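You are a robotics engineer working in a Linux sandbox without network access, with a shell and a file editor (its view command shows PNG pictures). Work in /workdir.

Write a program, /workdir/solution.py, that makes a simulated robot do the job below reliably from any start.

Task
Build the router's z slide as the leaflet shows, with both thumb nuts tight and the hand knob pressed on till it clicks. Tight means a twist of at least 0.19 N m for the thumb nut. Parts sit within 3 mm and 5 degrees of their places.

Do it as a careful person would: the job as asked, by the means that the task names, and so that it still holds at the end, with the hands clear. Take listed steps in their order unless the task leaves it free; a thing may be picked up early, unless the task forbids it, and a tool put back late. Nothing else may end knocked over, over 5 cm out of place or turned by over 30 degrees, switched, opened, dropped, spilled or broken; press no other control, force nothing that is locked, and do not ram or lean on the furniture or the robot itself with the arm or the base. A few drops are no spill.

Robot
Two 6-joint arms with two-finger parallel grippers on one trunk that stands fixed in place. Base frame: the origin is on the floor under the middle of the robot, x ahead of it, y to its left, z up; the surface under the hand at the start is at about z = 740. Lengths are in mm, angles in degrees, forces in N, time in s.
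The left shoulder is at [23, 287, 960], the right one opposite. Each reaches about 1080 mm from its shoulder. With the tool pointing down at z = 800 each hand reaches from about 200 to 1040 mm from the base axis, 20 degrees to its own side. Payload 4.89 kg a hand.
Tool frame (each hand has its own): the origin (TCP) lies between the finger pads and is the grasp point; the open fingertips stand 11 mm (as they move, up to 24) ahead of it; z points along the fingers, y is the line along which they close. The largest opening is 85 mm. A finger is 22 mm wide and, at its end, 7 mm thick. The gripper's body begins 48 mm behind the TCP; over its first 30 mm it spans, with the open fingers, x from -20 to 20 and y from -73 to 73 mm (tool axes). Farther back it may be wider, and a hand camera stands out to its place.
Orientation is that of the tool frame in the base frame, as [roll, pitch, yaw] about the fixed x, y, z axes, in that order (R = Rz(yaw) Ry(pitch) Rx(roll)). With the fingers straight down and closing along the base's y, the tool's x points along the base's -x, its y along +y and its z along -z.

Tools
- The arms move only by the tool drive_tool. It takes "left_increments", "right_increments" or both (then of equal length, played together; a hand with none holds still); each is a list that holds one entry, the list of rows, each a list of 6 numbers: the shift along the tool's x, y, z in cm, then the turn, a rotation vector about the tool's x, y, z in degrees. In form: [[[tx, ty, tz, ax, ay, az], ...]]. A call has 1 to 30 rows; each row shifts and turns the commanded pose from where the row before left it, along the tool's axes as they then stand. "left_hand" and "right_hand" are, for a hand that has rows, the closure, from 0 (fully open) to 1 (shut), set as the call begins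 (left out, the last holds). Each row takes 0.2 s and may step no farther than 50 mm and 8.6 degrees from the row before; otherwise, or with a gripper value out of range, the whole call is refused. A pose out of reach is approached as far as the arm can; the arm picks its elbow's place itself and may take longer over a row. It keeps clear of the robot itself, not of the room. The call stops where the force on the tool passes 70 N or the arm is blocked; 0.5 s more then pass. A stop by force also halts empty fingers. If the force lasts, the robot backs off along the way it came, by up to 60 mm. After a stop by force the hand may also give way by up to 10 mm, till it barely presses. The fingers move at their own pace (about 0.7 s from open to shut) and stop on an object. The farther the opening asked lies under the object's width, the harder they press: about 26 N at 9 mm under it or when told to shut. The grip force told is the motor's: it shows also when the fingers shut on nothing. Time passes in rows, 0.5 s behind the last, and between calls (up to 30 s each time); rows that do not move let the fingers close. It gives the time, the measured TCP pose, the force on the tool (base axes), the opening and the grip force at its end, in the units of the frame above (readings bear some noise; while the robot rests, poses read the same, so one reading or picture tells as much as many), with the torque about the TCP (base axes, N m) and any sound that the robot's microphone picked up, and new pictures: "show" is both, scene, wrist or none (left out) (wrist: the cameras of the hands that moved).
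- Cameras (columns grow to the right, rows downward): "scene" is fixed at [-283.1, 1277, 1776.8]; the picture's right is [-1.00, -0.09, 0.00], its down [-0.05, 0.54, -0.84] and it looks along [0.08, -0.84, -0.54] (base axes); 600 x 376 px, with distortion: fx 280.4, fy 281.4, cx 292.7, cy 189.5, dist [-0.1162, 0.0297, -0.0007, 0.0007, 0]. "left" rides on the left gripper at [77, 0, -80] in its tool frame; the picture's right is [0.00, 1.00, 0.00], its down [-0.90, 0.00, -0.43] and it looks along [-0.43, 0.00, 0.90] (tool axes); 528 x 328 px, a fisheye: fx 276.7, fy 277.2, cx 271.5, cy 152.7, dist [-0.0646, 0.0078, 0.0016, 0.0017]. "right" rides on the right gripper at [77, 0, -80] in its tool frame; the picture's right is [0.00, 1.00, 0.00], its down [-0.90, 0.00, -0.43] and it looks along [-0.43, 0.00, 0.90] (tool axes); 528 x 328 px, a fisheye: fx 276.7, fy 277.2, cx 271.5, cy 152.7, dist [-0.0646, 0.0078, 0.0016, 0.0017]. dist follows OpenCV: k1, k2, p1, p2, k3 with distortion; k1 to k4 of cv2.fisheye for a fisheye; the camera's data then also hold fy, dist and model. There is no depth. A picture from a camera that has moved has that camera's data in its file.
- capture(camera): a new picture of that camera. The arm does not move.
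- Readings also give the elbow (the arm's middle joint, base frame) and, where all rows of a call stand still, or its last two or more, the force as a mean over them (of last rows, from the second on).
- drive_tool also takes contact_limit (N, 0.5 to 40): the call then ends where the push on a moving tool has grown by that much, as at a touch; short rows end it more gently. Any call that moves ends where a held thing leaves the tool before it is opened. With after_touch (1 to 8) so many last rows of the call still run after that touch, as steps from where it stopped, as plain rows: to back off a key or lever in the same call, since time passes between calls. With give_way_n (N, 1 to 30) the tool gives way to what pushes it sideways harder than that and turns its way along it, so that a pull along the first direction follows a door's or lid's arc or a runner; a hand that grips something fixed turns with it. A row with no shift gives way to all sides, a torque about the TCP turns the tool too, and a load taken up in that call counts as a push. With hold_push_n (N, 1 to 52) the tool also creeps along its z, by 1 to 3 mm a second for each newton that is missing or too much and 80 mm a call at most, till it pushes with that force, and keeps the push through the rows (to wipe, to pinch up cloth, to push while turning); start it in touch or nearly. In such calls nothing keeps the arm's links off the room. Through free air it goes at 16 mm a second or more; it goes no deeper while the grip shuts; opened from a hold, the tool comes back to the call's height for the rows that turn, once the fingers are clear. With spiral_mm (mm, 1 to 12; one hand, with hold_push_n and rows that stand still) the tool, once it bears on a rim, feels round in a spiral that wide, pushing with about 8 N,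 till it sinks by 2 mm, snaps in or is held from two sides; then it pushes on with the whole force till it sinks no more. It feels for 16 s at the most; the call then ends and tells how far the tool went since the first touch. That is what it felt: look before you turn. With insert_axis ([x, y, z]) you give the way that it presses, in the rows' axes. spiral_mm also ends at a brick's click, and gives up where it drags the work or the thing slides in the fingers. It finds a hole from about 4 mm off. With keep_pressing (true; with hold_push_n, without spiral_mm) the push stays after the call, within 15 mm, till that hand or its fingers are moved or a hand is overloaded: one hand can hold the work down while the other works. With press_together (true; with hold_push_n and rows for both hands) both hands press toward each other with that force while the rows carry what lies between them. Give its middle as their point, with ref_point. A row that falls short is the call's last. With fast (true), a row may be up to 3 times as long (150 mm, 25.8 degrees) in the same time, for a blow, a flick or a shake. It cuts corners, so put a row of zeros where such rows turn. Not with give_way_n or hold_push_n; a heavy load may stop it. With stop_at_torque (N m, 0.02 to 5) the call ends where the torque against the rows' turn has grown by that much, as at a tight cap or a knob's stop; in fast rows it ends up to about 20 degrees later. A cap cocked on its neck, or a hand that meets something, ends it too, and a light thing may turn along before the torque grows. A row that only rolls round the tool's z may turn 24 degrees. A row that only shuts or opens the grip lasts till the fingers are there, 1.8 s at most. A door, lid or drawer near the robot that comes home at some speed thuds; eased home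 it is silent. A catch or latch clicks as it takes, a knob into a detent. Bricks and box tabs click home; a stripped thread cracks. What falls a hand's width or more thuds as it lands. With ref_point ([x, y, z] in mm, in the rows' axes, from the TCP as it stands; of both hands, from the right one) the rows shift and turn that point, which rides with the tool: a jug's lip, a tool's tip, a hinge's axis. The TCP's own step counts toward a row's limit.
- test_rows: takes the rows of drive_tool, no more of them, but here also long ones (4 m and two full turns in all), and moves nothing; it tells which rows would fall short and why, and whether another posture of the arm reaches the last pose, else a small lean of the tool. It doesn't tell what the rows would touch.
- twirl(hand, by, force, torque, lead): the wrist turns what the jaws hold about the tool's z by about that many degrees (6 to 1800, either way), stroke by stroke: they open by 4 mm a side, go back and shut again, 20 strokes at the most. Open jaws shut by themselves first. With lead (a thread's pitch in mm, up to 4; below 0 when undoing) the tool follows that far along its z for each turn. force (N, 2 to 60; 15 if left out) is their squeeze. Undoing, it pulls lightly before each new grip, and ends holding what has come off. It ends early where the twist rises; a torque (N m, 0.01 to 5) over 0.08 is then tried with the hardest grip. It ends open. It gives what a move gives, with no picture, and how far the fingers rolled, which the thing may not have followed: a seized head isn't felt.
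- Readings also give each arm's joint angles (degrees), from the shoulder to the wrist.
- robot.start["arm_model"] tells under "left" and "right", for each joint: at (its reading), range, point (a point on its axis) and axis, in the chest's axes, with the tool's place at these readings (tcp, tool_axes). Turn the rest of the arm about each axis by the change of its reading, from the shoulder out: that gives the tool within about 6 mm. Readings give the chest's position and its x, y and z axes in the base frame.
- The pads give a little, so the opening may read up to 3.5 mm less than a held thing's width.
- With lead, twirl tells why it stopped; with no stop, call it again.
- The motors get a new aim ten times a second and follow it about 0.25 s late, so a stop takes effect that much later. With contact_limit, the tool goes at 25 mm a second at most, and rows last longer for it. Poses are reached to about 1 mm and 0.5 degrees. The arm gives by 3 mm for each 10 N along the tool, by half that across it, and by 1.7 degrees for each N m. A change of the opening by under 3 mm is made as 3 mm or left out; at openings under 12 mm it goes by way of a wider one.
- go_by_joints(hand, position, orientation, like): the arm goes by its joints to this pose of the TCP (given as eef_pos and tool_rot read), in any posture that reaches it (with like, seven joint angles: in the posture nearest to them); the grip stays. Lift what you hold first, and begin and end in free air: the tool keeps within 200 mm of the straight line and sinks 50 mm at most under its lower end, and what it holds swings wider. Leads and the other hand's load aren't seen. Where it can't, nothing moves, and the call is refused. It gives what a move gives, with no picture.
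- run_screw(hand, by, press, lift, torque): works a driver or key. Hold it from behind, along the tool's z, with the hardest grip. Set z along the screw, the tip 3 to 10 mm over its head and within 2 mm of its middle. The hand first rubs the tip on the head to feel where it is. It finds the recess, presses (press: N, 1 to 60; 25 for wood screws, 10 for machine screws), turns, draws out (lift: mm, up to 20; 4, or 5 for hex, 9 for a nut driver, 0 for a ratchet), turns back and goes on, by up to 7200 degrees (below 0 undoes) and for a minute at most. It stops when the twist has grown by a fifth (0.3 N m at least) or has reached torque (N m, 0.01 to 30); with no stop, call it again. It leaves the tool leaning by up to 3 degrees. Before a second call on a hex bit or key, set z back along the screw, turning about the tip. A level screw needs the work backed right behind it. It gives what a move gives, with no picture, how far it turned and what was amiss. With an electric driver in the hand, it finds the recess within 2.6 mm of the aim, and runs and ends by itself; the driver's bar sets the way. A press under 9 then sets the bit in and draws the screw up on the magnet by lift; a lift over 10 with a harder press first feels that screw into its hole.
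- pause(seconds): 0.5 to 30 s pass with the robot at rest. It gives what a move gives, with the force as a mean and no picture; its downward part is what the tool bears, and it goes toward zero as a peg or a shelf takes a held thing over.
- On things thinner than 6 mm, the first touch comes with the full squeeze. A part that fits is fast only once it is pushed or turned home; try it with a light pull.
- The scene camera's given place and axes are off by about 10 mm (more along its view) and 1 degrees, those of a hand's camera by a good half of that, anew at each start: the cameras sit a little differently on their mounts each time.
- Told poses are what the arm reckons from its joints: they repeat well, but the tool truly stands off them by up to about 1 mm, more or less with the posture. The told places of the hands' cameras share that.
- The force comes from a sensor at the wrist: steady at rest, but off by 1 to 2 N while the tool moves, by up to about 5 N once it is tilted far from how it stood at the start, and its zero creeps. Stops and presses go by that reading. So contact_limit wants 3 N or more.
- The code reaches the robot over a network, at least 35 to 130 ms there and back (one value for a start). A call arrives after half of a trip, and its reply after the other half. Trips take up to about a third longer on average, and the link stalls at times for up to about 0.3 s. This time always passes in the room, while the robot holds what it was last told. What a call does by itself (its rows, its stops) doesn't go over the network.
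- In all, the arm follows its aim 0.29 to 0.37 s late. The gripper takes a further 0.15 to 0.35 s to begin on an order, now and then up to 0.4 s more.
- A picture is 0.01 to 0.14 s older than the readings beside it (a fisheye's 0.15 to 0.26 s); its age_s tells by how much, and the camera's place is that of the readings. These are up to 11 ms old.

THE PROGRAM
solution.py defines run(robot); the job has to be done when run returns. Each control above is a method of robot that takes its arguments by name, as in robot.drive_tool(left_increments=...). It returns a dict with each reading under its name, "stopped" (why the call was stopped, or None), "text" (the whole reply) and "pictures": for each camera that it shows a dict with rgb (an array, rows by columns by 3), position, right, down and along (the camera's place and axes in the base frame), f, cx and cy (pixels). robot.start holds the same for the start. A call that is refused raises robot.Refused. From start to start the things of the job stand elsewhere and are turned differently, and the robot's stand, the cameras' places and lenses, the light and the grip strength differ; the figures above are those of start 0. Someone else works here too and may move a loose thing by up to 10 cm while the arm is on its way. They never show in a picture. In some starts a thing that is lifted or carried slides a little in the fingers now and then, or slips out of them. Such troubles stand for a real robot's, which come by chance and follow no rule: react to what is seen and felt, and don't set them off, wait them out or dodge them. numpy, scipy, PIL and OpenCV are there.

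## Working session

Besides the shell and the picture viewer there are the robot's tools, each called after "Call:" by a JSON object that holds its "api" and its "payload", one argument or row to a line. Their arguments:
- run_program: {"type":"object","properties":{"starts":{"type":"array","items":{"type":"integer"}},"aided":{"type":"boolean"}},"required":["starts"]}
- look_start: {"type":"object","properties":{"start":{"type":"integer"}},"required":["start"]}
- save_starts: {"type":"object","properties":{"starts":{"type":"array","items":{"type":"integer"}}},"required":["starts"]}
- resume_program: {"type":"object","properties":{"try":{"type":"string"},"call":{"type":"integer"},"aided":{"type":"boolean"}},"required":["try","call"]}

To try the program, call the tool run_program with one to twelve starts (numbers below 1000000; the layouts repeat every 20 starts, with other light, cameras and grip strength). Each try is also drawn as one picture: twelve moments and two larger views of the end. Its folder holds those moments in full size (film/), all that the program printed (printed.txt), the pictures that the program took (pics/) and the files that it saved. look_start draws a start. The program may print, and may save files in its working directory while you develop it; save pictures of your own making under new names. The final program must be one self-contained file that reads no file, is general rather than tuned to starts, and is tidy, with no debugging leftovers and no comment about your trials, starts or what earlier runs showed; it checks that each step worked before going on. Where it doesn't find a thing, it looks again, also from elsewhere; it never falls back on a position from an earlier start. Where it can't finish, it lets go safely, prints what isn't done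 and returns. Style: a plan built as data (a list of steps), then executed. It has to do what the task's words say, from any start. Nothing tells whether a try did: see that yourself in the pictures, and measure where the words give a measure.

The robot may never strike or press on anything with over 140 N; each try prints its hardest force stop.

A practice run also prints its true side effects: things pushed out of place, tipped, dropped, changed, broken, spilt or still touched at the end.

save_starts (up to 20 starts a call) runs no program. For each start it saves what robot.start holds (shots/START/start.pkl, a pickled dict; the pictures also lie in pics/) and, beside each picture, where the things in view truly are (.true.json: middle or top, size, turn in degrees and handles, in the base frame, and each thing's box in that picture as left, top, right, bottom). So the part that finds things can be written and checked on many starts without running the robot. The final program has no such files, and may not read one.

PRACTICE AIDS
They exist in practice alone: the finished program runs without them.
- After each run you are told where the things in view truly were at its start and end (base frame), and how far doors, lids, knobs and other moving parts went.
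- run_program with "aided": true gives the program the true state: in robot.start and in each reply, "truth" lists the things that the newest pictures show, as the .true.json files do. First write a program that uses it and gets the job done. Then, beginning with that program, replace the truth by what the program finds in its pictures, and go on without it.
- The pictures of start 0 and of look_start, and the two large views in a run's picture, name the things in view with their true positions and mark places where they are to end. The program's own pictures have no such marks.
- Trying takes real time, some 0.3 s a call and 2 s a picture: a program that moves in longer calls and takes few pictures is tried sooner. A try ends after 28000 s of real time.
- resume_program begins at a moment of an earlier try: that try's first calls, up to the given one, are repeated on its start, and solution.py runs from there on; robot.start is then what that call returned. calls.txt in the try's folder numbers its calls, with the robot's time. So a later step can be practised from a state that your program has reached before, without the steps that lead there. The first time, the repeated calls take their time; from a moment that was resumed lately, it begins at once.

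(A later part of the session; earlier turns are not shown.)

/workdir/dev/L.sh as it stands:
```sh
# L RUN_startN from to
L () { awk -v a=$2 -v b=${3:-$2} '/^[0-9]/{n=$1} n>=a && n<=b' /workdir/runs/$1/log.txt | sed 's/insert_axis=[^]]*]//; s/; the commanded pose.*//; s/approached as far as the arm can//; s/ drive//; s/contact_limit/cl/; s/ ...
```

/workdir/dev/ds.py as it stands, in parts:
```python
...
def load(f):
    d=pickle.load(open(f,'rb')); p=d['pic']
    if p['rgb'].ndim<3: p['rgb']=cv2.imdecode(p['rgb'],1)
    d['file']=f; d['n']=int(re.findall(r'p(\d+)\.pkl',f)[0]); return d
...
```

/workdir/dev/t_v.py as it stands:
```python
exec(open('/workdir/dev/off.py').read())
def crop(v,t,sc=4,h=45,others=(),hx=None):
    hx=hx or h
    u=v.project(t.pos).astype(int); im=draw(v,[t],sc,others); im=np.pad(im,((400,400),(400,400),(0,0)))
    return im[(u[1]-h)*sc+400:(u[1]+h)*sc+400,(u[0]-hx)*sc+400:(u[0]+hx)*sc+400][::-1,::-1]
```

```bash
cd /workdir; source dev/L.sh; W=220 L 029_start78 960 1020 | head -70
```

```text
960 r hand=0.55 d=[3,2,-0] t=2468.2 p=[723,-325,815] r=[-179,-0,179] f=[-0,0,-0] w=38.4 g=0.1 [nut [723,-326,748] -86/0] 
961 r d=[0,0,6] t=2469.4 p=[723,-325,808] r=[179,0,179] f=[-0,0,-0] w=38.4 g=0.1 [nut [723,-326,748] -86/0] 
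962 r PIC confirm new take
  ok CONF q 0.73 shift [ 0.3 -0.1  0. ] nut [ 723.8 -325.7  747] T0/0 err [ 0.8  0.3 -0]
963 r d=[-0,-0,8] t=2470.7 p=[723,-325,800] r=[179,0,179] f=[-1,-0,-0] w=38.4 g=0.1 [nut [723,-326,748] -86/0] 
964 r cl=7 d=[-0,0,32] t=2473.5 p=[724,-325,768] r=[179,0,179] f=[-1,-0,0] w=38.4 g=0.0 [nut [723,-326,748] -86/0] 
965 r hand=1.0 d=[0,0,0] t=2474.9 p=[724,-325,767] r=[179,0,179] f=[-1,-0,0] w=25.8 g=41.8 [nut [723,-326,748] -86/1] 
966 r d=[0,0,-18] t=2476.3 p=[723,-325,786] r=[179,0,179] f=[-1,0,-1] w=25.8 g=42.2 [nut [723,-326,766] -86/1] 
967 r d=[-176,242,-161] t=2483.0 p=[779,-20,947] r=[-179,0,-126] f=[-1,-1,-1] w=25.8 g=41.7 [nut [779,-20,927] -33/1] 
968 r d=[-69,26,13] t=2485.4 p=[792,53,934] r=[179,0,-114] f=[-0,0,-0] w=25.8 g=41.5 [nut [792,53,914] -20/1] 
969 r hand=0.56 d=[0,0,0] t=2486.8 p=[792,53,934] r=[179,0,-114] f=[-0,-0,0] w=37.7 g=0.1 [bearing [795,0,878] 125/180] heard: thud
  DROP [793.  53. 914.] off 9
second thumb nut: dropped on purpose
970 r hand=0.47 d=[0,0,0] t=2488.2 p=[792,53,934] r=[179,0,-114] f=[-1,-0,0] w=44.9 g=0.1 [bearing [795,0,878] 125/180] 
971 r d=[565,-204,-32] t=2494.8 p=[425,-464,968] r=[180,-0,-178] f=[-0,-0,-1] w=44.9 g=0.0 
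972 r d=[4,-6,-52] t=2496.2 p=[421,-470,1019] r=[-179,0,-179] f=[-0,-0,-1] w=44.9 g=0.0 
973 l hand=0.0 d=[-254,-470,72] t=2502.1 p=[755,47,986] r=[-179,19,-159] f=[-1,-0,-0] w=85.3 g=0.0 
974 l PIC look_at over_seat new
975 l hand=0.0 d=[-0,28,0] t=2505.0 p=[754,76,986] r=[179,19,160] f=[-0,-1,-0] w=85.3 g=0.1 
976 l PIC look_at over_seat new
977 l hand=0.0 d=[-25,-9,-1] t=2507.2 p=[777,61,994] r=[179,4,-179] f=[-0,-0,-0] w=85.3 g=0.0 
978 l PIC look_at over_seat new
  SEAT 0.00 dz None None
979 l hand=0.0 d=[146,178,62] t=2510.9 p=[632,239,946] r=[180,-20,-179] f=[-1,-2,-0] w=85.3 g=0.1 
980 l PIC look_at look_round survey
981 l hand=0.0 d=[-155,30,-51] t=2513.7 p=[793,269,961] r=[-179,-3,-179] f=[-1,-1,-0] w=85.3 g=0.1 
982 l PIC look_at look_round survey
983 l hand=0.0 d=[-76,-171,-9] t=2516.7 p=[806,77,966] r=[-179,-3,135] f=[-0,-1,0] w=85.3 g=0.0 
984 l PIC look_at look_round survey
985 l hand=0.0 d=[104,-136,46] t=2519.5 p=[645,-0,938] r=[-179,-15,179] f=[-0,-2,0] w=85.3 g=0.1 
986 l PIC look_at look_round survey
987 l d=[222,470,-50] t=2525.7 p=[420,470,1019] r=[-179,-0,179] f=[-0,-1,-0] w=85.3 g=0.0 
988 r hand=0.0 d=[-207,229,38] t=2530.0 p=[632,-241,946] r=[180,-20,-179] f=[-1,-0,-0] w=84.7 g=0.1 
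989 r PIC look_at look_round survey
990 r hand=0.0 d=[-155,-29,-51] t=2532.8 p=[793,-270,961] r=[-179,-3,-179] f=[-1,0,-1] w=84.7 g=0.1 
991 r PIC look_at look_round survey
992 r hand=0.0 d=[-76,171,-9] t=2535.8 p=[807,-78,966] r=[179,-3,-135] f=[-1,-0,-0] w=84.7 g=0.0 [nut [795,-62,887] 28/0] 
993 r PIC look_at look_round survey
994 r hand=0.0 d=[104,136,46] t=2538.8 p=[645,-0,937] r=[-179,-15,-179] f=[-0,0,-1] w=84.7 g=0.0 
995 r PIC look_at look_round survey
  ok SURVEY 15 parts: knob[687,-257,750]T0 spacer[1011,-296,745]T0 nut[644,-44,748]T180 doubt 
996 r hand=0.0 d=[12,-36,8] t=2543.2 p=[646,-41,930] r=[-180,2,-129] f=[-1,0,-0] w=84.7 g=0.0 
997 r d=[5,0,115] t=2546.2 p=[646,-41,814] r=[-180,2,-129] f=[-1,-0,0] w=84.7 g=0.0 [nut [644,-44,748] 70/180] 
998 r PIC look_at examine new
999 r hand=0.0 d=[-19,-13,-2] t=2549.6 p=[670,-44,814] r=[-179,-17,179] f=[-1,0,-0] w=84.7 g=0.0 [nut [644,-44,748] 70/180] 
1000 r d=[-1,0,5] t=2550.8 p=[670,-44,809] r=[-179,-17,179] f=[-1,0,-0] w=84.7 g=0.1 [nut [644,-44,748] 70/180] 
1001 r PIC look_at examine new
1002 r d=[1,0,-5] t=2552.2 p=[670,-44,814] r=[179,-17,-179] f=[-1,0,-1] w=84.7 g=0.0 [nut [644,-44,748] 70/180] 
1003 r hand=0.0 d=[20,-11,3] t=2555.4 p=[646,-47,815] r=[179,2,130] f=[-0,-0,-0] w=84.7 g=0.0 [nut [644,-44,748] 70/180] 
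1004 r PIC look_at examine new
1005 r hand=0.0 d=[17,-5,-3] t=2560.1 p=[628,-44,815] r=[179,19,179] f=[-0,-0,-0] w=84.7 g=0.1 [nut [644,-44,748] 70/180] 
1006 r d=[0,0,1] t=2561.3 p=[628,-44,812] r=[179,19,179] f=[-1,0,-0] w=84.7 g=0.1 [nut [644,-44,748] 70/180] 
1007 r PIC look_at examine new
1008 r hand=0.0 d=[-53,-7,-4] t=2565.1 p=[680,-65,813] r=[-179,-32,150] f=[-0,0,-1] w=84.7 g=0.0 [nut [644,-44,748] 70/180] 
1009 r d=[-6,-0,10] t=2566.5 p=[680,-65,799] r=[-179,-32,150] f=[-0,0,-0] w=84.7 g=0.0 [nut [644,-44,748] 70/180] 
1010 r PIC look_at examine new
  ok EXAM 0.63 nut [644.2 -44.4 747] T180/180 err [ 0.2 -0.4 -0]
  MOVE right pick [660 -56 763 -38 -56] a -4 w 13.6 place [ 642   14  773 -120   34] cost 39
1011 r d=[1,-0,-3] t=2576.9 p=[680,-65,804] r=[-179,-32,150] f=[-0,-0,-0] w=84.7 g=0.1 [nut [644,-44,748] 70/180] 
1012 r hand=0.7 d=[16,-3,14] t=2578.9 p=[660,-56,803] r=[180,-56,142] f=[1,-0,-1] w=25.5 g=0.0 [nut [644,-44,748] 70/180] 
1013 r PIC confirm new take
  ok CONF q 0.75 shift [ 0.1 -0.5  0. ] nut [644.3 -44.9 747] T180/180 err [ 0.3 -0.9 -0]
1014 r d=[-6,-0,4] t=2580.3 p=[660,-56,796] r=[-180,-56,142] f=[0,-0,-0] w=25.5 g=0.1 [nut [644,-44,748] 70/180] 
1015 r cl=7 d=[-27,-0,18] t=2583.1 p=[659,-56,763] r=[180,-56,142] f=[0,-0,-1] w=25.5 g=0.1 [nut [644,-44,748] 70/180] 
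1016 r hand=1.0 d=[0,0,0] t=2584.7 p=[659,-56,763] r=[180,-56,142] f=[0,-0,-1] w=25.2 g=41.8 [nut [644,-45,748] 70/180] 
second thumb nut: the jaws do not hold the nut
1017 r hand=0.62 d=[0,0,0] t=2586.1 p=[659,-56,763] r=[180,-56,142] f=[0,-0,-1] w=32.0 g=0.2 
1018 r d=[138,0,-93] t=2589.5 p=[660,-57,930] r=[180,-56,142] f=[1,-0,-2] w=32.0 g=0.0 
1019 r d=[84,-461,-70] t=2595.1 p=[419,-470,1019] r=[-180,0,179] f=[-1,0,-1] w=32.0 g=0.2 
1020 l hand=0.0 d=[-254,-470,72] t=2601.0 p=[755,47,985] r=[179,19,-160] f=[-1,-0,-0] w=85.3 g=0.0 
```

```bash
cd /workdir; for r in 74 75 76 78; do echo == $r; grep -n -B1 -A0 "MOVE" runs/029_start$r/log.txt | grep -A1 "T1[4-8][0-9]/" | grep -v "^--" | cut -c1-150 | head -12; done; cat dev/t_ch.py
```

```text
== 74
800-  ok EXAM 0.70 nut [624.5   8.9 747.5] T180/180 err [ 0.5 -0.1 -0.5]
801:  MOVE left pick [ 613   -7  763 -128  -56] a -4 w 13.6 place [ 542  114  773 -120   34] cost 39
858-  ok EXAM 0.70 nut [625.9   9.1 747.5] T180/180 err [-0.1  0.1 -0.5]
859:  MOVE left pick [ 609   -1  763 -150  -56] a -4 w 13.6 place [ 542  114  773 -120   34] cost 40
912-  ok EXAM 0.66 nut [627.1   8.1 747.5] T180/180 err [ 0.1  0.1 -0.5]
913:  MOVE right pick [610  18 763 150 -56] a -4 w 13.6 place [542  86 772 120  34] cost 40
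966-  ok EXAM 0.64 nut [627.    8.  747.5] T180/180 err [ 0.   0.  -0.5]
967:  MOVE left pick [617   8 767   0  36] a 4 w 26.0 place [544  83 763 -60 -54] cost 40
== 75
889-  ok EXAM 0.62 nut [644.3 120.4 747.5] T180/180 err [-1.7 -0.6 -0.5]
890:  MOVE left pick [634 120 767   0  36] a 4 w 26.0 place [560 240 763  30 -54] cost 28
== 76
959-  ok EXAM 0.64 nut [603.3  -2.  747.5] T180/180 err [ 0.3  0.  -0.5]
960:  MOVE right pick [598  17 763 105 -56] a -4 w 13.6 place [544 -14 772 120  34] cost 39
1012-  ok EXAM 0.66 nut [603.6  -2.6 747.5] T180/180 err [ 0.6 -0.6 -0.5]
1013:  MOVE left pick [ 599  -22  763 -105  -56] a -4 w 13.6 place [ 544   14  773 -120   34] cost 39
1071-  ok EXAM 0.64 nut [605.3  -2.  747.5] T180/180 err [ 0.3  0.  -0.5]
1072:  MOVE right pick [593  14 763 128 -56] a -4 w 13.6 place [544 -14 772 120  34] cost 39
1124-  ok EXAM 0.64 nut [605.4  -2.5 747.5] T180/180 err [ 0.4 -0.5 -0.5]
1125:  MOVE left pick [ 594  -18  763 -128  -56] a -4 w 13.6 place [ 544   14  773 -120   34] cost 39
1183-  ok EXAM 0.67 nut [607.8  -1.6 747.5] T180/180 err [-0.2 -0.6 -0.5]
1184:  MOVE right pick [591   8 763 150 -56] a -4 w 13.6 place [544 -14 773 120  34] cost 40
1237-  ok EXAM 0.64 nut [608.2  -1.4 747.5] T180/180 err [ 0.2 -0.4 -0.5]
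1238:  MOVE left pick [ 591  -11  763 -150  -56] a -4 w 13.6 place [ 544   14  773 -120   34] cost 40
== 78
1181-  ok EXAM 0.63 nut [644.2 -44.4 747.5] T180/180 err [ 0.2 -0.4 -0.5]
1182:  MOVE right pick [660 -56 763 -38 -56] a -4 w 13.6 place [ 642   14  773 -120   34] cost 39
1237-  ok EXAM 0.63 nut [643.8 -44.4 747.5] T180/180 err [-0.2  0.6 -0.5]
1238:  MOVE right pick [654 -61 763 -60 -56] a -4 w 13.6 place [ 642   14  773 -120   34] cost 39
1290-  ok EXAM 0.65 nut [642.9 -43.5 747.5] T180/180 err [-0.1  0.5 -0.5]
1291:  MOVE right pick [645 -63 763 -82 -56] a -4 w 13.6 place [ 642   14  773 -120   34] cost 39
1343-  ok EXAM 0.63 nut [642.8 -42.4 747.5] T180/178 err [-0.2  0.6 -0.5]
1344:  MOVE right pick [645 -23 763  82 -56] a -4 w 13.6 place [642 -14 773 120  34] cost 39
1398-  ok EXAM 0.64 nut [643.  -42.8 747.5] T180/180 err [-0.   0.2 -0.5]
1399:  MOVE right pick [ 638  -62  763 -105  -56] a -4 w 13.6 place [ 642   14  773 -120   34] cost 39
1451-  ok EXAM 0.60 nut [643.4 -40.9 747.5] T180/176 err [ 0.4  0.1 -0.5]
1452:  MOVE right pick [638 -22 763 105 -56] a -4 w 13.6 place [642 -14 773 120  34] cost 39
# helpers: a Job from a logged picture's state
exec(open('/workdir/dev/t_v.py').read()); exec(compile(open('/workdir/src/d_job.py').read(),'d_job','exec'))
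def job_at(run,n):
    d=load(f'/workdir/runs/{run}/p{n}.pkl')
    class R: start=d['read']
    j=Job(R); T=things_of(d); b=j.bench
    b.fixtures={t.kind:t for t in T if t.kind in (*FIXTURES,'leaflet')}; b.parts=[t for t in T if t.kind not in b.fixtures]
    for a in b.arms:
        a.base=Thing('base',d['state']['arms'][a.side]['base'],b.fixtures['base'].rot); a.pose=a.home.copy()
        a.skyline=Relief([*b.fixtures.values(),heap_on(a.base)]+[in_rack('screw',b.fixtures['rack'],y) for y in RACK_HOLES],45)
    return j,d
def show(m): return m and f"{m.arm.side} pick {m.grasp.pose.round()} a {m.grasp.aside} w {m.grasp.width} place {m.place.round()} final {m.final} cost {m.cost:.0f}"
```

```bash
cd /workdir; grep -n "knob" runs/029_start77/log.txt | grep -v "SURVEY" | cut -c1-200 | tail -50 | head -60
```

```text
902:STEP hand knob
920:  EXAM 0.28 knob [ 882.2 -349.4  759. ] T90/180 err [ 419.2 -271.4  749. ]
931:  EXAM 0.08 knob [ 913.4 -335.4  762.3] T92/180 err [ 450.4 -257.4  752.3]
989:  EXAM 0.21 knob [692.   29.4 771.7] T52/180 err [229.  107.4 761.7]
1007:  EXAM 0.28 knob [697.3  74.2 771.2] T140/180 err [234.3 152.2 761.2]
1064:  EXAM 0.32 knob [694.5  71.4 764.6] T4/180 err [231.5 149.4 754.6]
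1117:  EXAM 0.06 knob [ 970.4 -333.3  761. ] T108/180 err [ 507.4 -255.3  751. ]
1159:hand knob: no knob was found that a hand can take
1202:  EXAM 0.24 knob [690.2  -8.7 781.7] T0/180 err [227.2  69.3 771.7]
1255:  EXAM 0.02 knob [ 971.9 -330.6  759. ] T90/180 err [ 508.9 -252.6  749. ]
1313:  EXAM 0.40 knob [693.5  73.7 767.8] T7/180 err [230.5 151.7 757.8]
1330:  EXAM 0.37 knob [686.1  19.  899.8] T93/180 err [223.1  97.  889.8]
1336:  ok CONF q 0.28 shift [0.3 0.5 0. ] knob [686.5  19.4 899.8] T93/180 err [223.5  97.4 889.8]
1340:hand knob: the jaws do not hold the knob
1386:  EXAM 0.35 knob [695.1  74.  767.7] T6/180 err [232.1 152.  757.7]
1487:  EXAM 0.37 knob [697.   74.4 764.8] T2/180 err [234.  152.4 754.8]
1489:  SHOVE knob calls 0
1526:  ok EXAM 0.51 knob [696.5  70.2 765.5] T3/180 err [233.5 148.2 755.5]
1536:  EXAM 0.00 knob [935.1 442.8 758.1] T75/180 err [472.1 520.8 748.1]
1537:  SHOVE knob calls 0
1581:hand knob: no knob was found that a hand can take
1644:  EXAM 0.27 knob [695.4  87.7 777.5] T4/180 err [232.4 165.7 767.5]
1702:  EXAM 0.31 knob [697.5  36.  771.3] T142/180 err [234.5 114.  761.3]
1756:  EXAM 0.01 knob [ 979.7 -328.5  759. ] T90/180 err [ 516.7 -250.5  749. ]
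1767:  EXAM 0.04 knob [ 965.7 -328.8  760.1] T116/180 err [ 502.7 -250.8  750.1]
1826:  EXAM 0.38 knob [694.7   1.7 768.1] T8/180 err [231.7  79.7 758.1]
1844:  EXAM 0.24 knob [695.5  34.3 769.5] T97/180 err [232.5 112.3 759.5]
1861:  EXAM 0.27 knob [696.5  60.6 777.2] T125/180 err [233.5 138.6 767.2]
1862:  SHOVE knob calls 0
1903:hand knob: no knob was found that a hand can take
1906:Stopped: too many tries. Not done: hand knob.
```

```bash
cd /workdir; source dev/L.sh; grep -n "thud" runs/029_start77/log.txt | cut -c1-200; sed -n 895,920p runs/029_start77/log.txt | cut -c1-200; grep -n "SURVEY" runs/029_start77/log.txt | cut -c1-250 | head; ls runs/029_start77 | grep -v pkl
```

```text
601:499 l drive hand=0.31 d=[0.0,0.0,0.0] n=1 -> t=1163.7 p=[691.4,57.8,945.0] r=[179.9,0.0,93.9] f=[0.6,0.4,-0.1] w=58.8 g=0.2 heard: thud
830:690 r drive hand=0.67 d=[0.0,0.0,0.0] n=1 -> t=1922.1 p=[719.5,17.1,945.4] r=[-179.8,0.4,-82.5] f=[-1.3,0.4,1.9] w=27.6 g=0.1 [nut [695,-12,887] 86/0] heard: thud
746 l drive d=[0.0,0.0,-10.0] n=2 -> t=2043.2 p=[697.2,49.4,927.0] r=[-180.0,0.0,37.5] f=[0.5,-0.1,-0.2] w=11.7 g=0.1 [spacer [695,49,887] 172/0] 
  ok PRESS spacer 0.9
747 l drive d=[0.0,0.0,-17.2] n=3 -> t=2044.6 p=[696.9,49.5,943.7] r=[-180.0,0.0,37.5] f=[0.3,0.1,-0.4] w=11.7 g=0.0 [spacer [695,49,887] 172/0] 
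748 l drive hand=0.0 d=[-3.2,-27.5,-2.9] n=29 -> t=2051.1 p=[663.6,36.9,945.7] r=[180.0,16.5,175.2] f=[0.1,-0.3,0.4] w=85.2 g=0.1 [spacer [695,49,887] 172/0] 
749 l drive hand=0.0 d=[-4.8,-1.6,-33.4] n=6 -> t=2053.0 p=[657.1,35.9,978.3] r=[-179.9,19.5,-160.3] f=[0.2,-0.7,0.3] w=85.2 g=0.1 
750 l PIC look_at over_seat new
  ok SEAT 0.59 dz 1.5 spacer [696.6  49.  888.5] T0/0 err [ 1.6 -0.   1.5]
STEP hand knob
751 l drive d=[151.2,468.0,-63.8] n=24 -> t=2058.7 p=[420.5,470.1,1019.0] r=[-179.9,0.1,179.9] f=[0.1,-0.4,-0.4] w=85.2 g=0.1 
752 r drive hand=0.0 d=[-452.3,-53.0,99.1] n=24 -> t=2064.2 p=[868.4,-329.9,929.4] r=[179.8,2.8,-129.8] f=[-1.4,0.7,1.7] w=85.2 g=0.1 
753 r drive d=[4.3,-0.4,95.0] n=9 -> t=2066.7 p=[868.3,-330.6,835.2] r=[-179.9,2.4,-129.9] f=[-1.0,1.4,3.1] w=85.2 g=0.0 
754 r PIC look_at examine new
755 r drive hand=0.0 d=[-4.3,-3.2,0.1] n=12 -> t=2070.0 p=[874.4,-331.4,834.9] r=[179.7,-1.4,-180.0] f=[-0.8,1.2,2.3] w=85.2 g=0.1 
756 r PIC look_at examine new
757 r drive d=[0.0,-0.2,-3.0] n=2 -> t=2071.3 p=[874.6,-331.3,837.9] r=[179.7,-1.4,-179.9] f=[-1.8,0.9,2.3] w=85.2 g=0.1 
758 r drive hand=0.0 d=[5.8,-3.3,-2.0] n=15 -> t=2075.0 p=[869.0,-332.2,839.9] r=[-179.8,2.5,115.2] f=[-1.1,1.1,2.6] w=85.2 g=0.0 
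759 r drive d=[0.1,-0.0,5.1] n=2 -> t=2076.1 p=[869.3,-332.2,834.9] r=[-179.8,2.5,115.2] f=[-2.3,0.8,2.6] w=85.2 g=0.0 
760 r PIC look_at examine new
761 r drive d=[-0.9,-0.1,-17.6] n=3 -> t=2079.1 p=[868.9,-332.3,852.4] r=[-179.8,2.5,115.2] f=[-1.2,1.3,1.4] w=85.2 g=0.0 
762 r drive hand=0.0 d=[19.4,-10.8,14.1] n=15 -> t=2082.8 p=[847.7,-332.1,835.0] r=[-179.8,19.7,-179.9] f=[-2.9,-0.8,2.0] w=85.2 g=0.1 
763 r drive d=[0.9,-0.0,2.9] n=2 -> t=2083.9 p=[847.9,-332.0,831.8] r=[-179.8,19.6,-179.9] f=[-2.6,-0.6,1.6] w=85.2 g=0.0 
764 r PIC look_at examine new
765 r drive d=[-16.3,-0.1,-45.8] n=5 -> t=2085.7 p=[848.0,-332.1,880.6] r=[-179.8,19.6,-179.9] f=[-2.6,-0.8,1.7] w=85.2 g=0.1 
766 r drive hand=0.0 d=[-32.8,0.0,2.8] n=8 -> t=2088.0 p=[881.9,-331.7,880.8] r=[179.7,-14.4,-180.0] f=[-0.9,2.2,2.9] w=85.2 g=0.1 
767 r PIC look_at examine new
  EXAM 0.28 knob [ 882.2 -349.4  759. ] T90/180 err [ 419.2 -271.4  749. ]
46:  ok SURVEY 15 parts: screw[746,265,816]T0 rod[747,210,809]T0 rod[746,320,809]T0 carriage[871,233,754]T0 bridge[599,205,747]T0 knob[508,22,750]T0 bush[535,-148,758]T0 bush[632,27,758]T0 nut[533,84,748]T0 nut[775,-12,748]T0 bearing[740,-110,760]T0 
109:  ok SURVEY 15 parts: screw[746,265,816]T0 carriage[871,233,754]T0 bridge[599,205,747]T0 rod[747,320,809]T0 rod[747,210,809]T0 knob[509,21,750]T0 bush[535,-147,758]T0 bush[632,28,757]T0 nut[777,-11,747]T0 nut[535,84,748]T0 bearing[699,-117,752]T2
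490:  ok SURVEY 15 parts: bridge[599,205,747]T0 knob[509,22,750]T0 nut[535,84,748]T0 nut[775,-11,748]T0 bearing[699,-117,752]T2 spacer[775,-55,745]T0 screw[766,131,749]T94 doubt 
627:  ok SURVEY 15 parts: knob[506,20,750]T0 nut[775,-11,748]T0 nut[533,84,748]T0 bearing[699,-117,752]T2 spacer[775,-55,745]T0 bridge[486,28,747]T0 doubt bridge bridge
859:  ok SURVEY 15 parts: knob[869,-332,761]T97 spacer[788,18,745]T0 doubt knob
950:  ok SURVEY 14 parts:  doubt 
972:  ok SURVEY 14 parts:  doubt 
1026:  ok SURVEY 14 parts:  doubt knob
1049:  ok SURVEY 14 parts:  doubt 
1082:  ok SURVEY 14 parts:  doubt knob
calls.txt
film
film.png
log.txt
pics
printed.txt
solution.py
```

```bash
cd /workdir; source dev/L.sh; grep -n "DROP" runs/029_start77/log.txt; W=200 L 029_start77 490 520; cat dev/logger.py | head -80
```

```text
77:  DROP [663.  21. 792.] off 45
461:  DROP [757.  50. 856.] off 61
599:  DROP [691.  58. 927.] off 10
780:  DROP [696. 111. 915.] off 1
831:  DROP [720.  17. 923.] off 41
490 l hand=0.39 d=[-24,-6,0] t=1147.0 p=[599,204,870] r=[-180,-0,163] f=[0,0,0] w=51.9 g=0.1 
491 l d=[-0,0,64] t=1149.1 p=[598,204,806] r=[-180,0,163] f=[1,0,1] w=51.9 g=0.0 [bridge [597,205,747] -17/0] 
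492 l PIC confirm new take
  ok CONF q 0.88 shift [0.1 0.1 0. ] bridge [599.4 204.9 747. ] T0/0 err [ 2.4 -0.1  0. ]
493 l d=[-0,0,8] t=1150.3 p=[599,204,798] r=[-180,0,163] f=[0,0,0] w=51.9 g=0.0 [bridge [597,205,747] -17/0] 
494 l cl=7 d=[-0,0,33] t=1153.0 p=[599,204,765] r=[-180,0,163] f=[0,-0,0] w=51.9 g=0.0 [bridge [597,205,747] -17/0] 
495 l hand=1.0 d=[0,0,0] t=1155.0 p=[599,204,765] r=[-180,0,163] f=[0,-0,0] w=39.9 g=41.0 [bridge [597,205,747] -17/0] 
496 l d=[0,0,-27] t=1156.3 p=[599,205,791] r=[-180,0,163] f=[0,0,-2] w=39.9 g=41.5 [bridge [597,205,774] -17/0] 
497 l d=[-161,-24,-153] t=1161.0 p=[691,57,945] r=[179,0,93] f=[0,0,-2] w=39.9 g=40.6 [bridge [691,59,927] -86/0] 
498 l hand=0.39 d=[0,0,0] t=1162.3 p=[691,57,945] r=[179,0,93] f=[0,0,0] w=51.6 g=0.0 
  DROP [691.  58. 927.] off 10
top bridge: dropped on purpose
499 l hand=0.31 d=[0,0,0] t=1163.7 p=[691,57,945] r=[179,0,93] f=[0,0,-0] w=58.8 g=0.2 heard: thud
500 l d=[439,90,-75] t=1169.4 p=[419,469,1020] r=[179,-0,-180] f=[0,0,0] w=58.8 g=0.1 
501 l hand=0.0 d=[-159,-465,76] t=1175.0 p=[656,34,965] r=[179,19,-160] f=[0,-0,0] w=85.2 g=0.0 
502 l PIC look_at over_seat new
503 l hand=0.0 d=[-1,28,0] t=1177.7 p=[657,63,965] r=[179,19,159] f=[0,0,0] w=85.2 g=0.1 
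504 l PIC look_at over_seat new
505 l hand=0.0 d=[-25,-9,-1] t=1180.0 p=[679,49,972] r=[-180,4,-179] f=[-0,0,0] w=85.2 g=0.1 
506 l PIC look_at over_seat new
  SEAT 0.11 dz 38.3 None
507 l hand=0.0 d=[87,274,36] t=1183.9 p=[592,324,946] r=[-179,-20,-179] f=[1,0,-0] w=85.2 g=0.1 
508 l PIC look_at look_round survey
509 l hand=0.0 d=[-155,30,-51] t=1186.6 p=[753,355,961] r=[-179,-3,-179] f=[-0,-0,0] w=85.2 g=0.1 
510 l PIC look_at look_round survey
511 l hand=0.0 d=[-76,-171,-9] t=1189.5 p=[767,162,966] r=[179,-3,134] f=[1,0,-0] w=85.2 g=0.1 
512 l PIC look_at look_round survey
513 l hand=0.0 d=[103,-136,46] t=1192.1 p=[606,85,937] r=[-180,-15,-180] f=[0,0,0] w=85.2 g=0.1 
514 l PIC look_at look_round survey
515 l d=[184,385,-55] t=1197.4 p=[419,469,1019] r=[-179,0,179] f=[0,-0,-0] w=85.2 g=0.1 
516 r hand=0.0 d=[-170,314,44] t=1201.9 p=[593,-155,945] r=[-179,-20,179] f=[0,2,1] w=84.9 g=0.0 
517 r PIC look_at look_round survey
518 r hand=0.0 d=[-155,-29,-51] t=1204.6 p=[755,-185,961] r=[-179,-3,-179] f=[-0,1,1] w=84.9 g=0.2 
519 r PIC look_at look_round survey
520 r hand=0.0 d=[-75,171,-9] t=1207.4 p=[768,7,964] r=[-179,-3,-135] f=[-0,1,1] w=84.9 g=0.1 


class _Log:
    def __init__(s, robot):
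        s._r = robot; s.start = robot.start; s.Refused = robot.Refused; s._f = open('log.txt', 'w'); s._n = 0; s._truth = None
    def __getattr__(s, name):
        def call(**kw):
            import pickle, sys
            r = getattr(s._r, name)(**kw); s._n += 1; s._truth = r.get('truth') or s._truth
            side = 'left' if 'left_increments' in kw or kw.get('hand') == 'left' or kw.get('camera') == 'left' else 'right'
            a = {k: v for k, v in kw.items() if not k.endswith('increments') and k not in ('hand', 'camera') and v is not None}
            if side + '_increments' in kw:
                rows = np.array(kw[side + '_increments'][0]); a['d'] = (rows[:, :3].sum(0) * 10).round(1).tolist(); a['n'] = len(rows)
            x = [x for x in r['text'].split('\n') if not x.startswith(('left_', 'right_', 'chest', 'clock')) and 'joints allow' not in x]
            x = ' '.join(x).replace("the force on the tool changed by as much as was asked; the commanded pose now lies on the row's line, as far along as the tool got", 'TOUCH')
            g = lambda k: r.get(side + '_' + k)
            aa = ' '.join(f"{k.replace(side + '_', '')}={round(v, 2) if isinstance(v, float) else v}" for k, v in a.items())
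            stack = []; f = sys._getframe(1)
            while f: stack.append(f.f_code.co_name); f = f.f_back
            stack = [n for n in stack if not n.startswith('<')]
            for c, p in r.get('pictures', {}).items():
                job = globals().get('_job'); arm = job and job.bench.arms[c == 'right']
                st = job and dict(held=arm.held and (arm.held.kind, arm.held.pos, arm.held.rot), mount=arm.mount, base=arm.base and (arm.base.pos, arm.base.rot), things=[(t.kind, t.pos, t.rot, t.fitted) for t in job.bench.things()], step=globals().get('_step'), arms={a.side: dict(pos=a.pos, rot=a.rot, opening=a.opening, held=a.held and (a.held.kind, a.held.pos, a.held.rot), base=a.base and a.base.pos) for a in job.bench.arms})
                p = dict(p, rgb=cv2.imencode('.png', p['rgb'])[1])
                pickle.dump(dict(pic=p, side=c, truth=r.get('truth'), state=st, by=stack[1:9], read={k: v for k, v in (arm.link.reply if arm else r).items() if k not in ('pictures', 'text', 'truth', 'arm_model')}), open(f'p{s._n}.pkl', 'wb'))
            tr = ''
            if r.get('truth') and g('eef_pos'):
                t = min(r['truth'], key=lambda t: np.linalg.norm(np.array(t['centre']) - g('eef_pos') + [0, 0, 24]))
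                if np.linalg.norm(np.array(t['centre']) - g('eef_pos')) < 90: tr = f" [{t['name'].split()[-1]} {[int(v) for v in t['centre']]} {t.get('yaw', 0):.0f}/{t.get('tilt')}]"
            if name == 'capture': s._f.write(f"{s._n} {side[0]} PIC {' '.join(stack[1:4])}\n")
            else: s._f.write(f"{s._n} {side[0]} {name[:5]} {aa} -> t={r.get('clock')} p={g('eef_pos')} r={g('tool_rot')} f={g('wrist_force')} w={g('grip_width')} g={g('grasp_force')}{tr} {x}\n".replace(', ', ','))
            s._f.flush()
            return r
        return call


def _spy(log):
    names = {'ball bearing': 'bearing', 'guide rod': 'rod', 'rubber buffer': 'buffer', 'flanged bush': 'bush', 'lead screw': 'screw', 'top bridge': 'bridge', 'thumb nut': 'nut', 'hand knob': 'knob'}
    def err(t):
        if t is None: return 'None'
        L = [x for x in log._truth or [] if names.get(x['name'], x['name']) == t.kind]
        s = f"{t.kind} {t.pos.round(1)} T{t.tilt:.0f}"
        if not L: return s
        x = min(L, key=lambda x: np.linalg.norm(x['centre'] - t.pos))
        return s + f"/{x['tilt']} err {(t.pos - x['centre']).round(1)}"
    def wrap(cls, name, after, before=None):
        old = getattr(cls, name)
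        def new(*a, **k):
            b = before(*a, **k) if before else None
            r = old(*a, **k); m = after(r, b, *a, **k)
            if m: print('  ' + m)
            return r
        setattr(cls, name, new)
    oldfit = fit_edges; last = {}
    def fit(*a, **k):
        last['q'] = r = oldfit(*a, **k); return r
    globals()['fit_edges'] = fit
    oldbest = best_of
    def best(*a):
        last['m'] = r = oldbest(*a); return r
    globals()['best_of'] = best
    def step(s, st): globals()['_step'] = tuple(st); print('STEP', st.name)
    wrap(Job, 'do', lambda *a: '', step)
    wrap(Eyes, 'calibrate', lambda r, b, s, arm: f"ok CAL {arm.side} {arm.mount.round(1)} base {arm.base.pos.round(1)} q {last['q'][1]:.2f}")
    wrap(Eyes, 'sort_out', lambda r, b, s, v: f"ok SURVEY {len(s.bench.parts)} parts: " + ' '.join(f"{p.kind}{p.pos.round().astype(int).tolist()}T{p.tilt:.0f}".replace(' ', '') for p in s.bench.parts if not p.fitted) + ' doubt ' + ' '.join(p.kind for p in s.doubtful) + (f"\n  MISSING {15 - len(s.bench.parts)}" if len(s.bench.parts) != 15 else ''))
    wrap(Eyes, 'examine', lambda r, b, s, lead: f"{'ok ' if r.merit > .45 else ''}EXAM {r.merit:.2f} {err(r.thing)}")
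    wrap(Eyes, 'confirm', lambda r, b, s, arm, part: f"ok CONF q {last['q'][1]:.2f} shift {(part.pos - b).round(1)} {err(part)}", lambda s, arm, part: part.pos.copy())
    wrap(Eyes, 'check_held', lambda r, b, s, arm: f"{'ok ' if np.linalg.norm(arm.held.pos - b) < 1.6 else ''}HELD {(arm.held.pos - b).round(1)} m {last['m'].merit:.2f} {err(arm.held.carried_by(arm.pos, arm.rot))}", lambda s, arm: arm.held.pos.copy())
    wrap(Eyes, 'over_seat', lambda r, b, s, st: f"{'ok ' if r else ''}SEAT {last['m'].merit:.2f} dz {last['m'].thing and round(last['m'].thing.pos[2] - TABLE - st.seat, 1)} {err(r)}", lambda *a: last.update(m=Sighting(0, None)))
    wrap(Chooser, 'best', lambda m, b, s: f"{'ok ' if m.final else ''}MOVE {m.arm.side} pick {m.grasp.pose.round().astype(int)} a {m.grasp.aside} w {m.grasp.width} place {m.place.round().astype(int)} cost {m.cost:.0f}" if m else 'NO MOVE')
    wrap(Job, 'shove', lambda r, b, s, part: f"SHOVE {part.kind} calls {log._n - b}", lambda s, part: log._n)
    wrap(Job, 'press', lambda r, b, s, arm, part, f, **k: f"{'ok ' if abs(r) < 1.8 else ''}PRESS {part.kind} {r:.1f}")
    oldw = Job.work_in
    def work(arm, lowest, enough):
        n = log._n; r = oldw(arm, lowest, enough); n = log._n - n
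        print(f"  {'ok ' if n < 2 else ''}WORK {r} calls {n} left {arm.pose[2] - enough:.1f}"); return r
    Job.work_in = staticmethod(work)


def run(robot):
```

View /workdir/runs/029_start77/film.png

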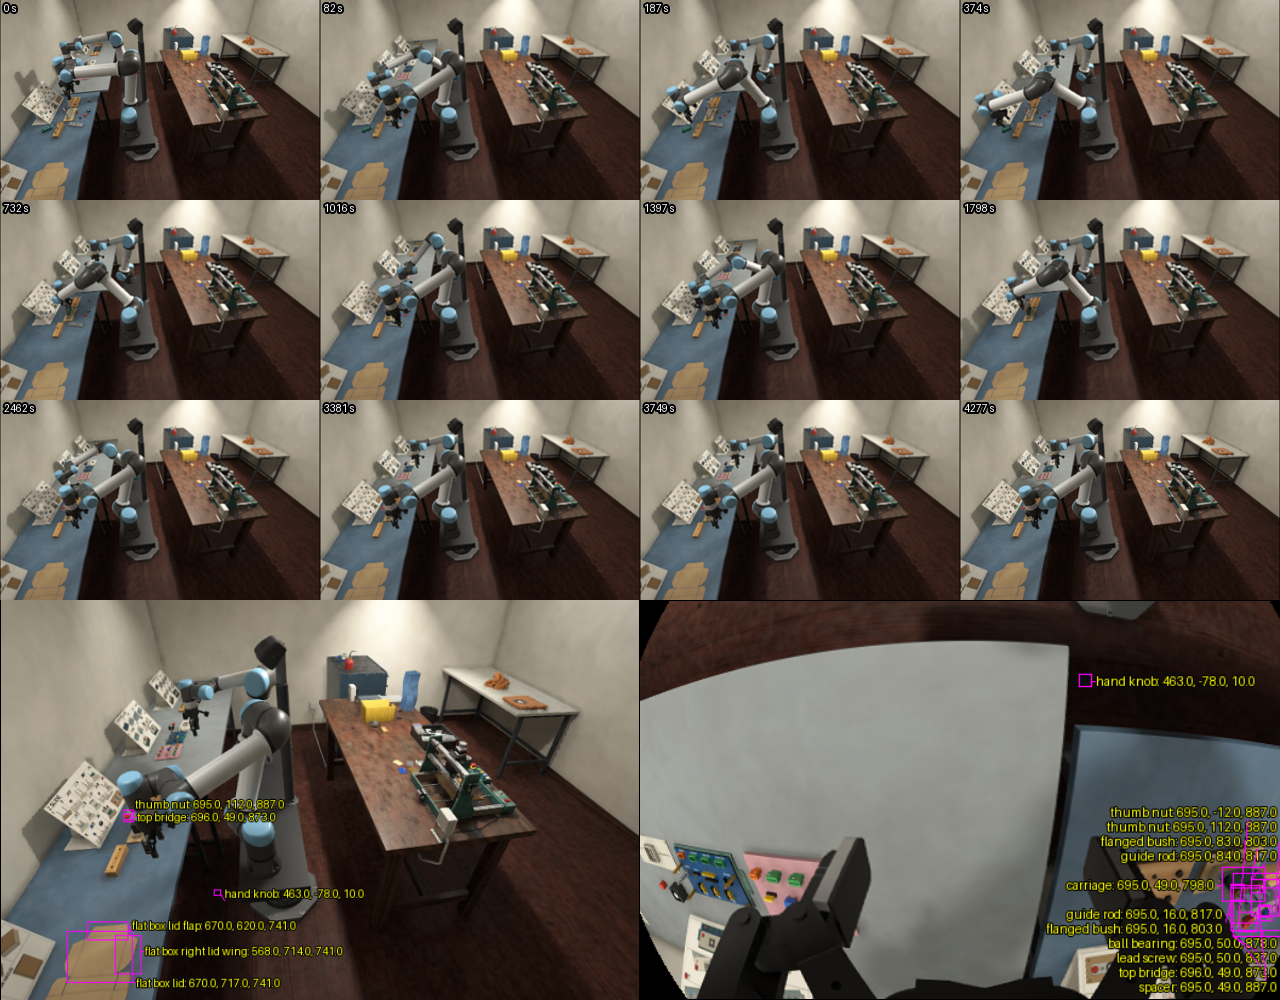

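```bash
cd /workdir; sed -n 627,720p runs/029_start77/log.txt | grep -v PIC | sed 's/ drive//; s/ n=[0-9]* ->//; s/\.[0-9]\([],]\)/\1/g' | cut -c1-175 | tail -62
```

```text
539 l hand=1.0 d=[0,0,0] t=1248.7 p=[484,34,765] r=[179,0,131] f=[0,-0,0] w=39.9 g=40.6 [bridge [487,30,747] -48/0] 
540 l d=[0,0,-34] t=1250.2 p=[483,33,799] r=[179,-0,131] f=[0,0,-2] w=39.9 g=40.5 [bridge [486,29,782] -48/1] 
541 l d=[-57,201,-145] t=1255.3 p=[696,57,944] r=[180,-0,90] f=[0,0,-2] w=39.9 g=40.9 [bridge [696,51,927] -90/0] 
542 l d=[-0,0,1] t=1256.4 p=[697,57,943] r=[180,-0,90] f=[0,0,-1] w=39.9 g=40.5 [bridge [697,51,926] -90/0] 
543 r hand=0.0 d=[-227,443,83] t=1261.8 p=[590,11,1020] r=[-180,38,-160] f=[-1,-2,1] w=84.9 g=0.0 
546 r d=[231,-439,-93] t=1267.3 p=[419,-469,1020] r=[179,0,-179] f=[-0,1,1] w=84.9 g=0.1 
  ok HELD [0.8 0.8 0] m 0.68 bridge [698.4  51.  925] T0/0 err [ 1.4 -0.  -0]
547 l d=[-0,-0,8] t=1270.5 p=[696,56,935] r=[180,-0,90] f=[0,-0,-1] w=39.9 g=40.9 [bridge [696,50,917] -90/0] 
548 l contact_limit=6.0 d=[-0,0,41] t=1277.0 p=[696,55,893] r=[-179,0,90] f=[-0,-0,-1] w=39.9 g=40.9 [bridge [696,50,875] -90/0] 
549 l contact_limit=6.0 d=[-0,0,22] t=1278.7 p=[696,55,891] r=[-179,0,90] f=[0,0,0] w=39.9 g=41.0 [bridge [696,50,873] -90/0] stopped in row 6 (left hand): TOUCH
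  WORK True calls 2 left -3.9
550 l hand=0.45 d=[0,0,0] t=1280.0 p=[696,55,891] r=[-179,0,90] f=[0,0,0] w=46.8 g=0.0 [bridge [696,50,873] -90/0] 
551 l d=[0,0,-22] t=1281.3 p=[696,55,914] r=[-180,0,90] f=[0,0,-1] w=46.8 g=0.0 [bridge [696,50,873] -90/0] 
552 l hand=0.86 d=[-6,0,-0] t=1282.4 p=[697,49,913] r=[-179,0,90] f=[0,0,0] w=11.7 g=0.1 [bridge [696,50,873] -90/0] 
553 l hand=0.86 d=[0,0,0] t=1283.3 p=[697,49,913] r=[-179,0,90] f=[0,1,0] w=11.7 g=0.0 [bridge [696,50,873] -90/0] 
554 l contact_limit=6 d=[-0,0,14] t=1286.5 p=[697,49,904] r=[-179,0,90] f=[0,0,1] w=11.7 g=0.0 [bridge [696,50,873] -90/0] stopped in row 13 (left hand): TOUCH
555 l d=[0,0,-10] t=1287.6 p=[697,50,914] r=[-180,0,90] f=[0,0,-0] w=11.7 g=0.0 [bridge [696,50,873] -90/0] 
  ok PRESS bridge 1.0
556 l d=[0,0,-29] t=1289.0 p=[697,49,944] r=[-180,0,90] f=[0,-0,-0] w=11.7 g=0.1 [bridge [696,50,873] -90/0] 
557 l hand=0.0 d=[12,-30,-24] t=1294.5 p=[657,35,965] r=[-180,19,-160] f=[0,-0,0] w=85.2 g=0.1 
  ok SEAT 0.79 dz 0.5 bridge [697.7  49.8 873] T0/0 err [ 1.7 -0.2  0]
STEP upper bearing
559 l d=[151,468,-77] t=1300.5 p=[419,469,1019] r=[-180,0,179] f=[0,0,-0] w=85.2 g=0.1 
560 r hand=0.0 d=[-388,206,98] t=1305.9 p=[701,-112,930] r=[180,2,-129] f=[-1,-0,1] w=84.9 g=0.0 
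561 r d=[5,-0,112] t=1308.8 p=[701,-112,818] r=[-180,2,-129] f=[-1,0,3] w=84.9 g=0.1 [bearing [699,-117,752] -97/0] 
563 r hand=0.0 d=[-22,-14,-2] t=1312.0 p=[725,-117,818] r=[-179,-17,-180] f=[0,1,2] w=84.9 g=0.1 [bearing [699,-117,752] -97/0] 
564 r d=[-1,0,5] t=1313.1 p=[725,-117,812] r=[180,-17,-179] f=[-0,1,2] w=84.9 g=0.1 [bearing [699,-117,752] -97/0] 
566 r d=[1,-0,-5] t=1314.4 p=[725,-117,818] r=[180,-17,-179] f=[-0,2,2] w=84.9 g=0.1 [bearing [699,-117,752] -97/0] 
567 r hand=0.0 d=[19,-12,3] t=1317.5 p=[701,-120,818] r=[179,2,129] f=[-1,1,2] w=84.9 g=0.1 [bearing [699,-117,752] -97/0] 
  ok EXAM 0.74 bearing [ 698.7 -117.   751] T2/0 err [-0.3 -0.  -0]
  ok MOVE right pick [ 699 -117  774   -8    0] a 0 w 22.0 place [695  50 901  68  -2] cost 13
569 r hand=0.6 d=[4,1,0] t=1326.9 p=[698,-116,818] r=[179,0,172] f=[-1,0,2] w=33.6 g=0.1 [bearing [699,-117,752] -97/0] 
570 r d=[0,-0,8] t=1328.0 p=[698,-117,810] r=[179,0,172] f=[-1,0,2] w=33.6 g=0.0 [bearing [699,-117,752] -97/0] 
  ok CONF q 0.68 shift [-0.1 -0.2  0. ] bearing [ 698.6 -117.2  751] T2/0 err [-0.4 -0.2 -0]
572 r d=[0,-0,8] t=1329.2 p=[698,-116,801] r=[179,-0,172] f=[-0,0,1] w=33.6 g=0.1 [bearing [699,-117,752] -97/0] 
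573 r contact_limit=7 d=[0,-0,27] t=1331.5 p=[698,-116,774] r=[179,-0,172] f=[-1,0,2] w=33.6 g=0.1 [bearing [699,-117,752] -97/0] 
574 r hand=1.0 d=[0,0,0] t=1332.8 p=[698,-116,774] r=[179,-0,172] f=[-1,0,2] w=21.9 g=40.6 [bearing [699,-117,752] -97/0] 
575 r d=[0,0,-72] t=1334.7 p=[698,-117,847] r=[179,-0,172] f=[-2,0,1] w=21.9 g=41.2 [bearing [698,-117,825] -97/0] 
576 r d=[-68,139,-100] t=1338.8 p=[695,50,946] r=[-179,-1,-112] f=[-1,1,1] w=21.9 g=41.0 [bearing [695,49,924] -22/1] 
577 r d=[-0,0,1] t=1339.9 p=[695,50,945] r=[-179,-1,-112] f=[-1,1,1] w=21.9 g=41.0 [bearing [695,49,923] -22/1] 
578 l hand=0.0 d=[-352,47,112] t=1344.7 p=[734,157,1017] r=[-179,38,70] f=[-0,1,0] w=85.2 g=0.0 
581 l d=[343,-85,-118] t=1349.6 p=[419,469,1019] r=[-179,0,-179] f=[0,0,1] w=85.2 g=0.0 
  ok HELD [ 0.6 -0.4 -0] m 0.55 bearing [695.   49.3 923] T2/1 err [0.  0.3 0]
582 r d=[-0,0,9] t=1351.2 p=[695,51,935] r=[-180,-1,-112] f=[-1,1,1] w=21.9 g=41.1 [bearing [695,50,913] -22/1] 
583 r contact_limit=6.0 d=[-0,0,30] t=1356.3 p=[695,50,905] r=[-179,-1,-112] f=[0,1,4] w=21.9 g=40.6 [bearing [695,49,882] -22/1] 
  ok WORK True calls 1 left -1.3
584 r hand=0.66 d=[0,0,0] t=1357.6 p=[695,50,903] r=[-179,-1,-112] f=[-1,0,2] w=28.8 g=0.1 [bearing [695,49,881] -21/4] 
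585 r d=[0,0,-11] t=1358.7 p=[695,50,915] r=[-179,-1,-112] f=[-1,0,1] w=28.8 g=0.1 [bearing [695,49,881] -21/4] 
586 r hand=0.86 d=[0,-0,0] t=1360.2 p=[694,49,916] r=[-179,-1,-112] f=[-1,0,1] w=11.7 g=0.1 [bearing [695,49,881] -21/4] 
587 r hand=0.86 d=[0,0,0] t=1361.1 p=[694,49,915] r=[-179,-1,-112] f=[-1,0,1] w=11.7 g=0.1 [bearing [695,49,881] -21/4] 
588 r contact_limit=6 d=[-0,0,14] t=1364.6 p=[695,49,905] r=[180,-1,-112] f=[-1,0,3] w=11.7 g=0.0 [bearing [695,50,879] -22/0] stopped in row 15 (right hand): TOUCH
589 r d=[0,0,-10] t=1365.7 p=[694,49,915] r=[-179,-1,-112] f=[-1,1,1] w=11.7 g=0.0 [bearing [695,50,879] -22/0] 
  ok PRESS bearing -0.3
590 r d=[0,0,-28] t=1367.1 p=[694,49,944] r=[-179,-1,-112] f=[-1,0,1] w=11.7 g=0.1 [bearing [695,50,879] -22/0] 
591 r hand=0.0 d=[29,17,-30] t=1370.2 p=[655,34,970] r=[179,19,-160] f=[-2,-0,1] w=85.2 g=0.1 
  ok SEAT 0.67 dz 1.3 bearing [694.   49.  879] T0/0 err [-1.  -1.   0]
STEP first thumb nut
593 r hand=0.0 d=[-115,-102,140] t=1374.8 p=[792,0,811] r=[179,-13,-145] f=[-1,2,2] w=85.2 g=0.1 [nut [775,-12,748] 119/0] 
595 r hand=0.0 d=[1,-12,-0] t=1377.4 p=[795,-12,811] r=[-179,-12,179] f=[-0,2,2] w=85.2 g=0.1 [nut [775,-12,748] 119/0] 
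597 r d=[0,0,-2] t=1378.7 p=[795,-12,813] r=[-179,-12,179] f=[-0,2,2] w=85.2 g=0.1 [nut [775,-12,748] 119/0] 
598 r hand=0.0 d=[7,-13,1] t=1381.8 p=[782,-22,814] r=[179,-5,130] f=[-0,1,2] w=85.2 g=0.1 [nut [775,-12,748] 119/0] 
  ok EXAM 0.82 nut [775.  -11.4 747] T0/0 err [-0.   0.6 -0]
```

```bash
cd /workdir; cat > /tmp/q.py <<'E'
import pickle,glob,re,sys
run,name=sys.argv[1:3]
last=None
for f in sorted(glob.glob(f'/workdir/runs/{run}/p*.pkl'),key=lambda f:int(re.findall(r'p(\d+)\.pkl',f)[0])):
    d=pickle.load(open(f,'rb'))
    k=[(t['centre'],t.get('tilt')) for t in d['truth'] or [] if name in t['name']]
    if k and k!=last: print(f.split('/')[-1],k); last=k
E
cp /tmp/q.py dev/track.py; python3 dev/track.py 029_start77 knob; source dev/L.sh; L 029_start77 533 541
```

```text
p3.pkl [([508.0, 22.0, 750.0], 0)]
p502.pkl [([463.0, -78.0, 10.0], 180)]
533 r d=[-174,-470,-84] t=1234.4 p=[419,-469,1020] r=[-179,-0,180] f=[-1,0,1] w=84.9 g=0.1 
534 l hand=0.39 d=[-219,-367,90] t=1239.5 p=[481,33,929] r=[-179,0,131] f=[0,0,1] w=52.5 g=0.0 
535 l d=[0,0,123] t=1242.6 p=[481,33,806] r=[180,0,131] f=[0,-0,0] w=52.5 g=0.1 [bridge [486,29,747] -48/0] 
536 l PIC confirm new take
  ok CONF q 0.82 shift [ 2.5 -0.2  0. ] bridge [488.2  28.5 747. ] T0/0 err [ 2.2 -0.5  0. ]
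537 l d=[-1,1,8] t=1243.8 p=[483,33,798] r=[180,0,131] f=[-0,-0,0] w=52.5 g=0.0 [bridge [486,29,747] -48/0] 
538 l cl=7 d=[0,-0,33] t=1246.6 p=[484,34,764] r=[180,0,131] f=[0,-0,1] w=52.5 g=0.0 [bridge [486,29,747] -48/0] 
539 l hand=1.0 d=[0,0,0] t=1248.7 p=[484,34,765] r=[179,0,131] f=[0,-0,0] w=39.9 g=40.6 [bridge [487,30,747] -48/0] 
540 l d=[0,0,-34] t=1250.2 p=[483,33,799] r=[179,-0,131] f=[0,0,-2] w=39.9 g=40.5 [bridge [486,29,782] -48/1] 
541 l d=[-57,201,-145] t=1255.3 p=[696,57,944] r=[180,-0,90] f=[0,0,-2] w=39.9 g=40.9 [bridge [696,51,927] -90/0] 
```

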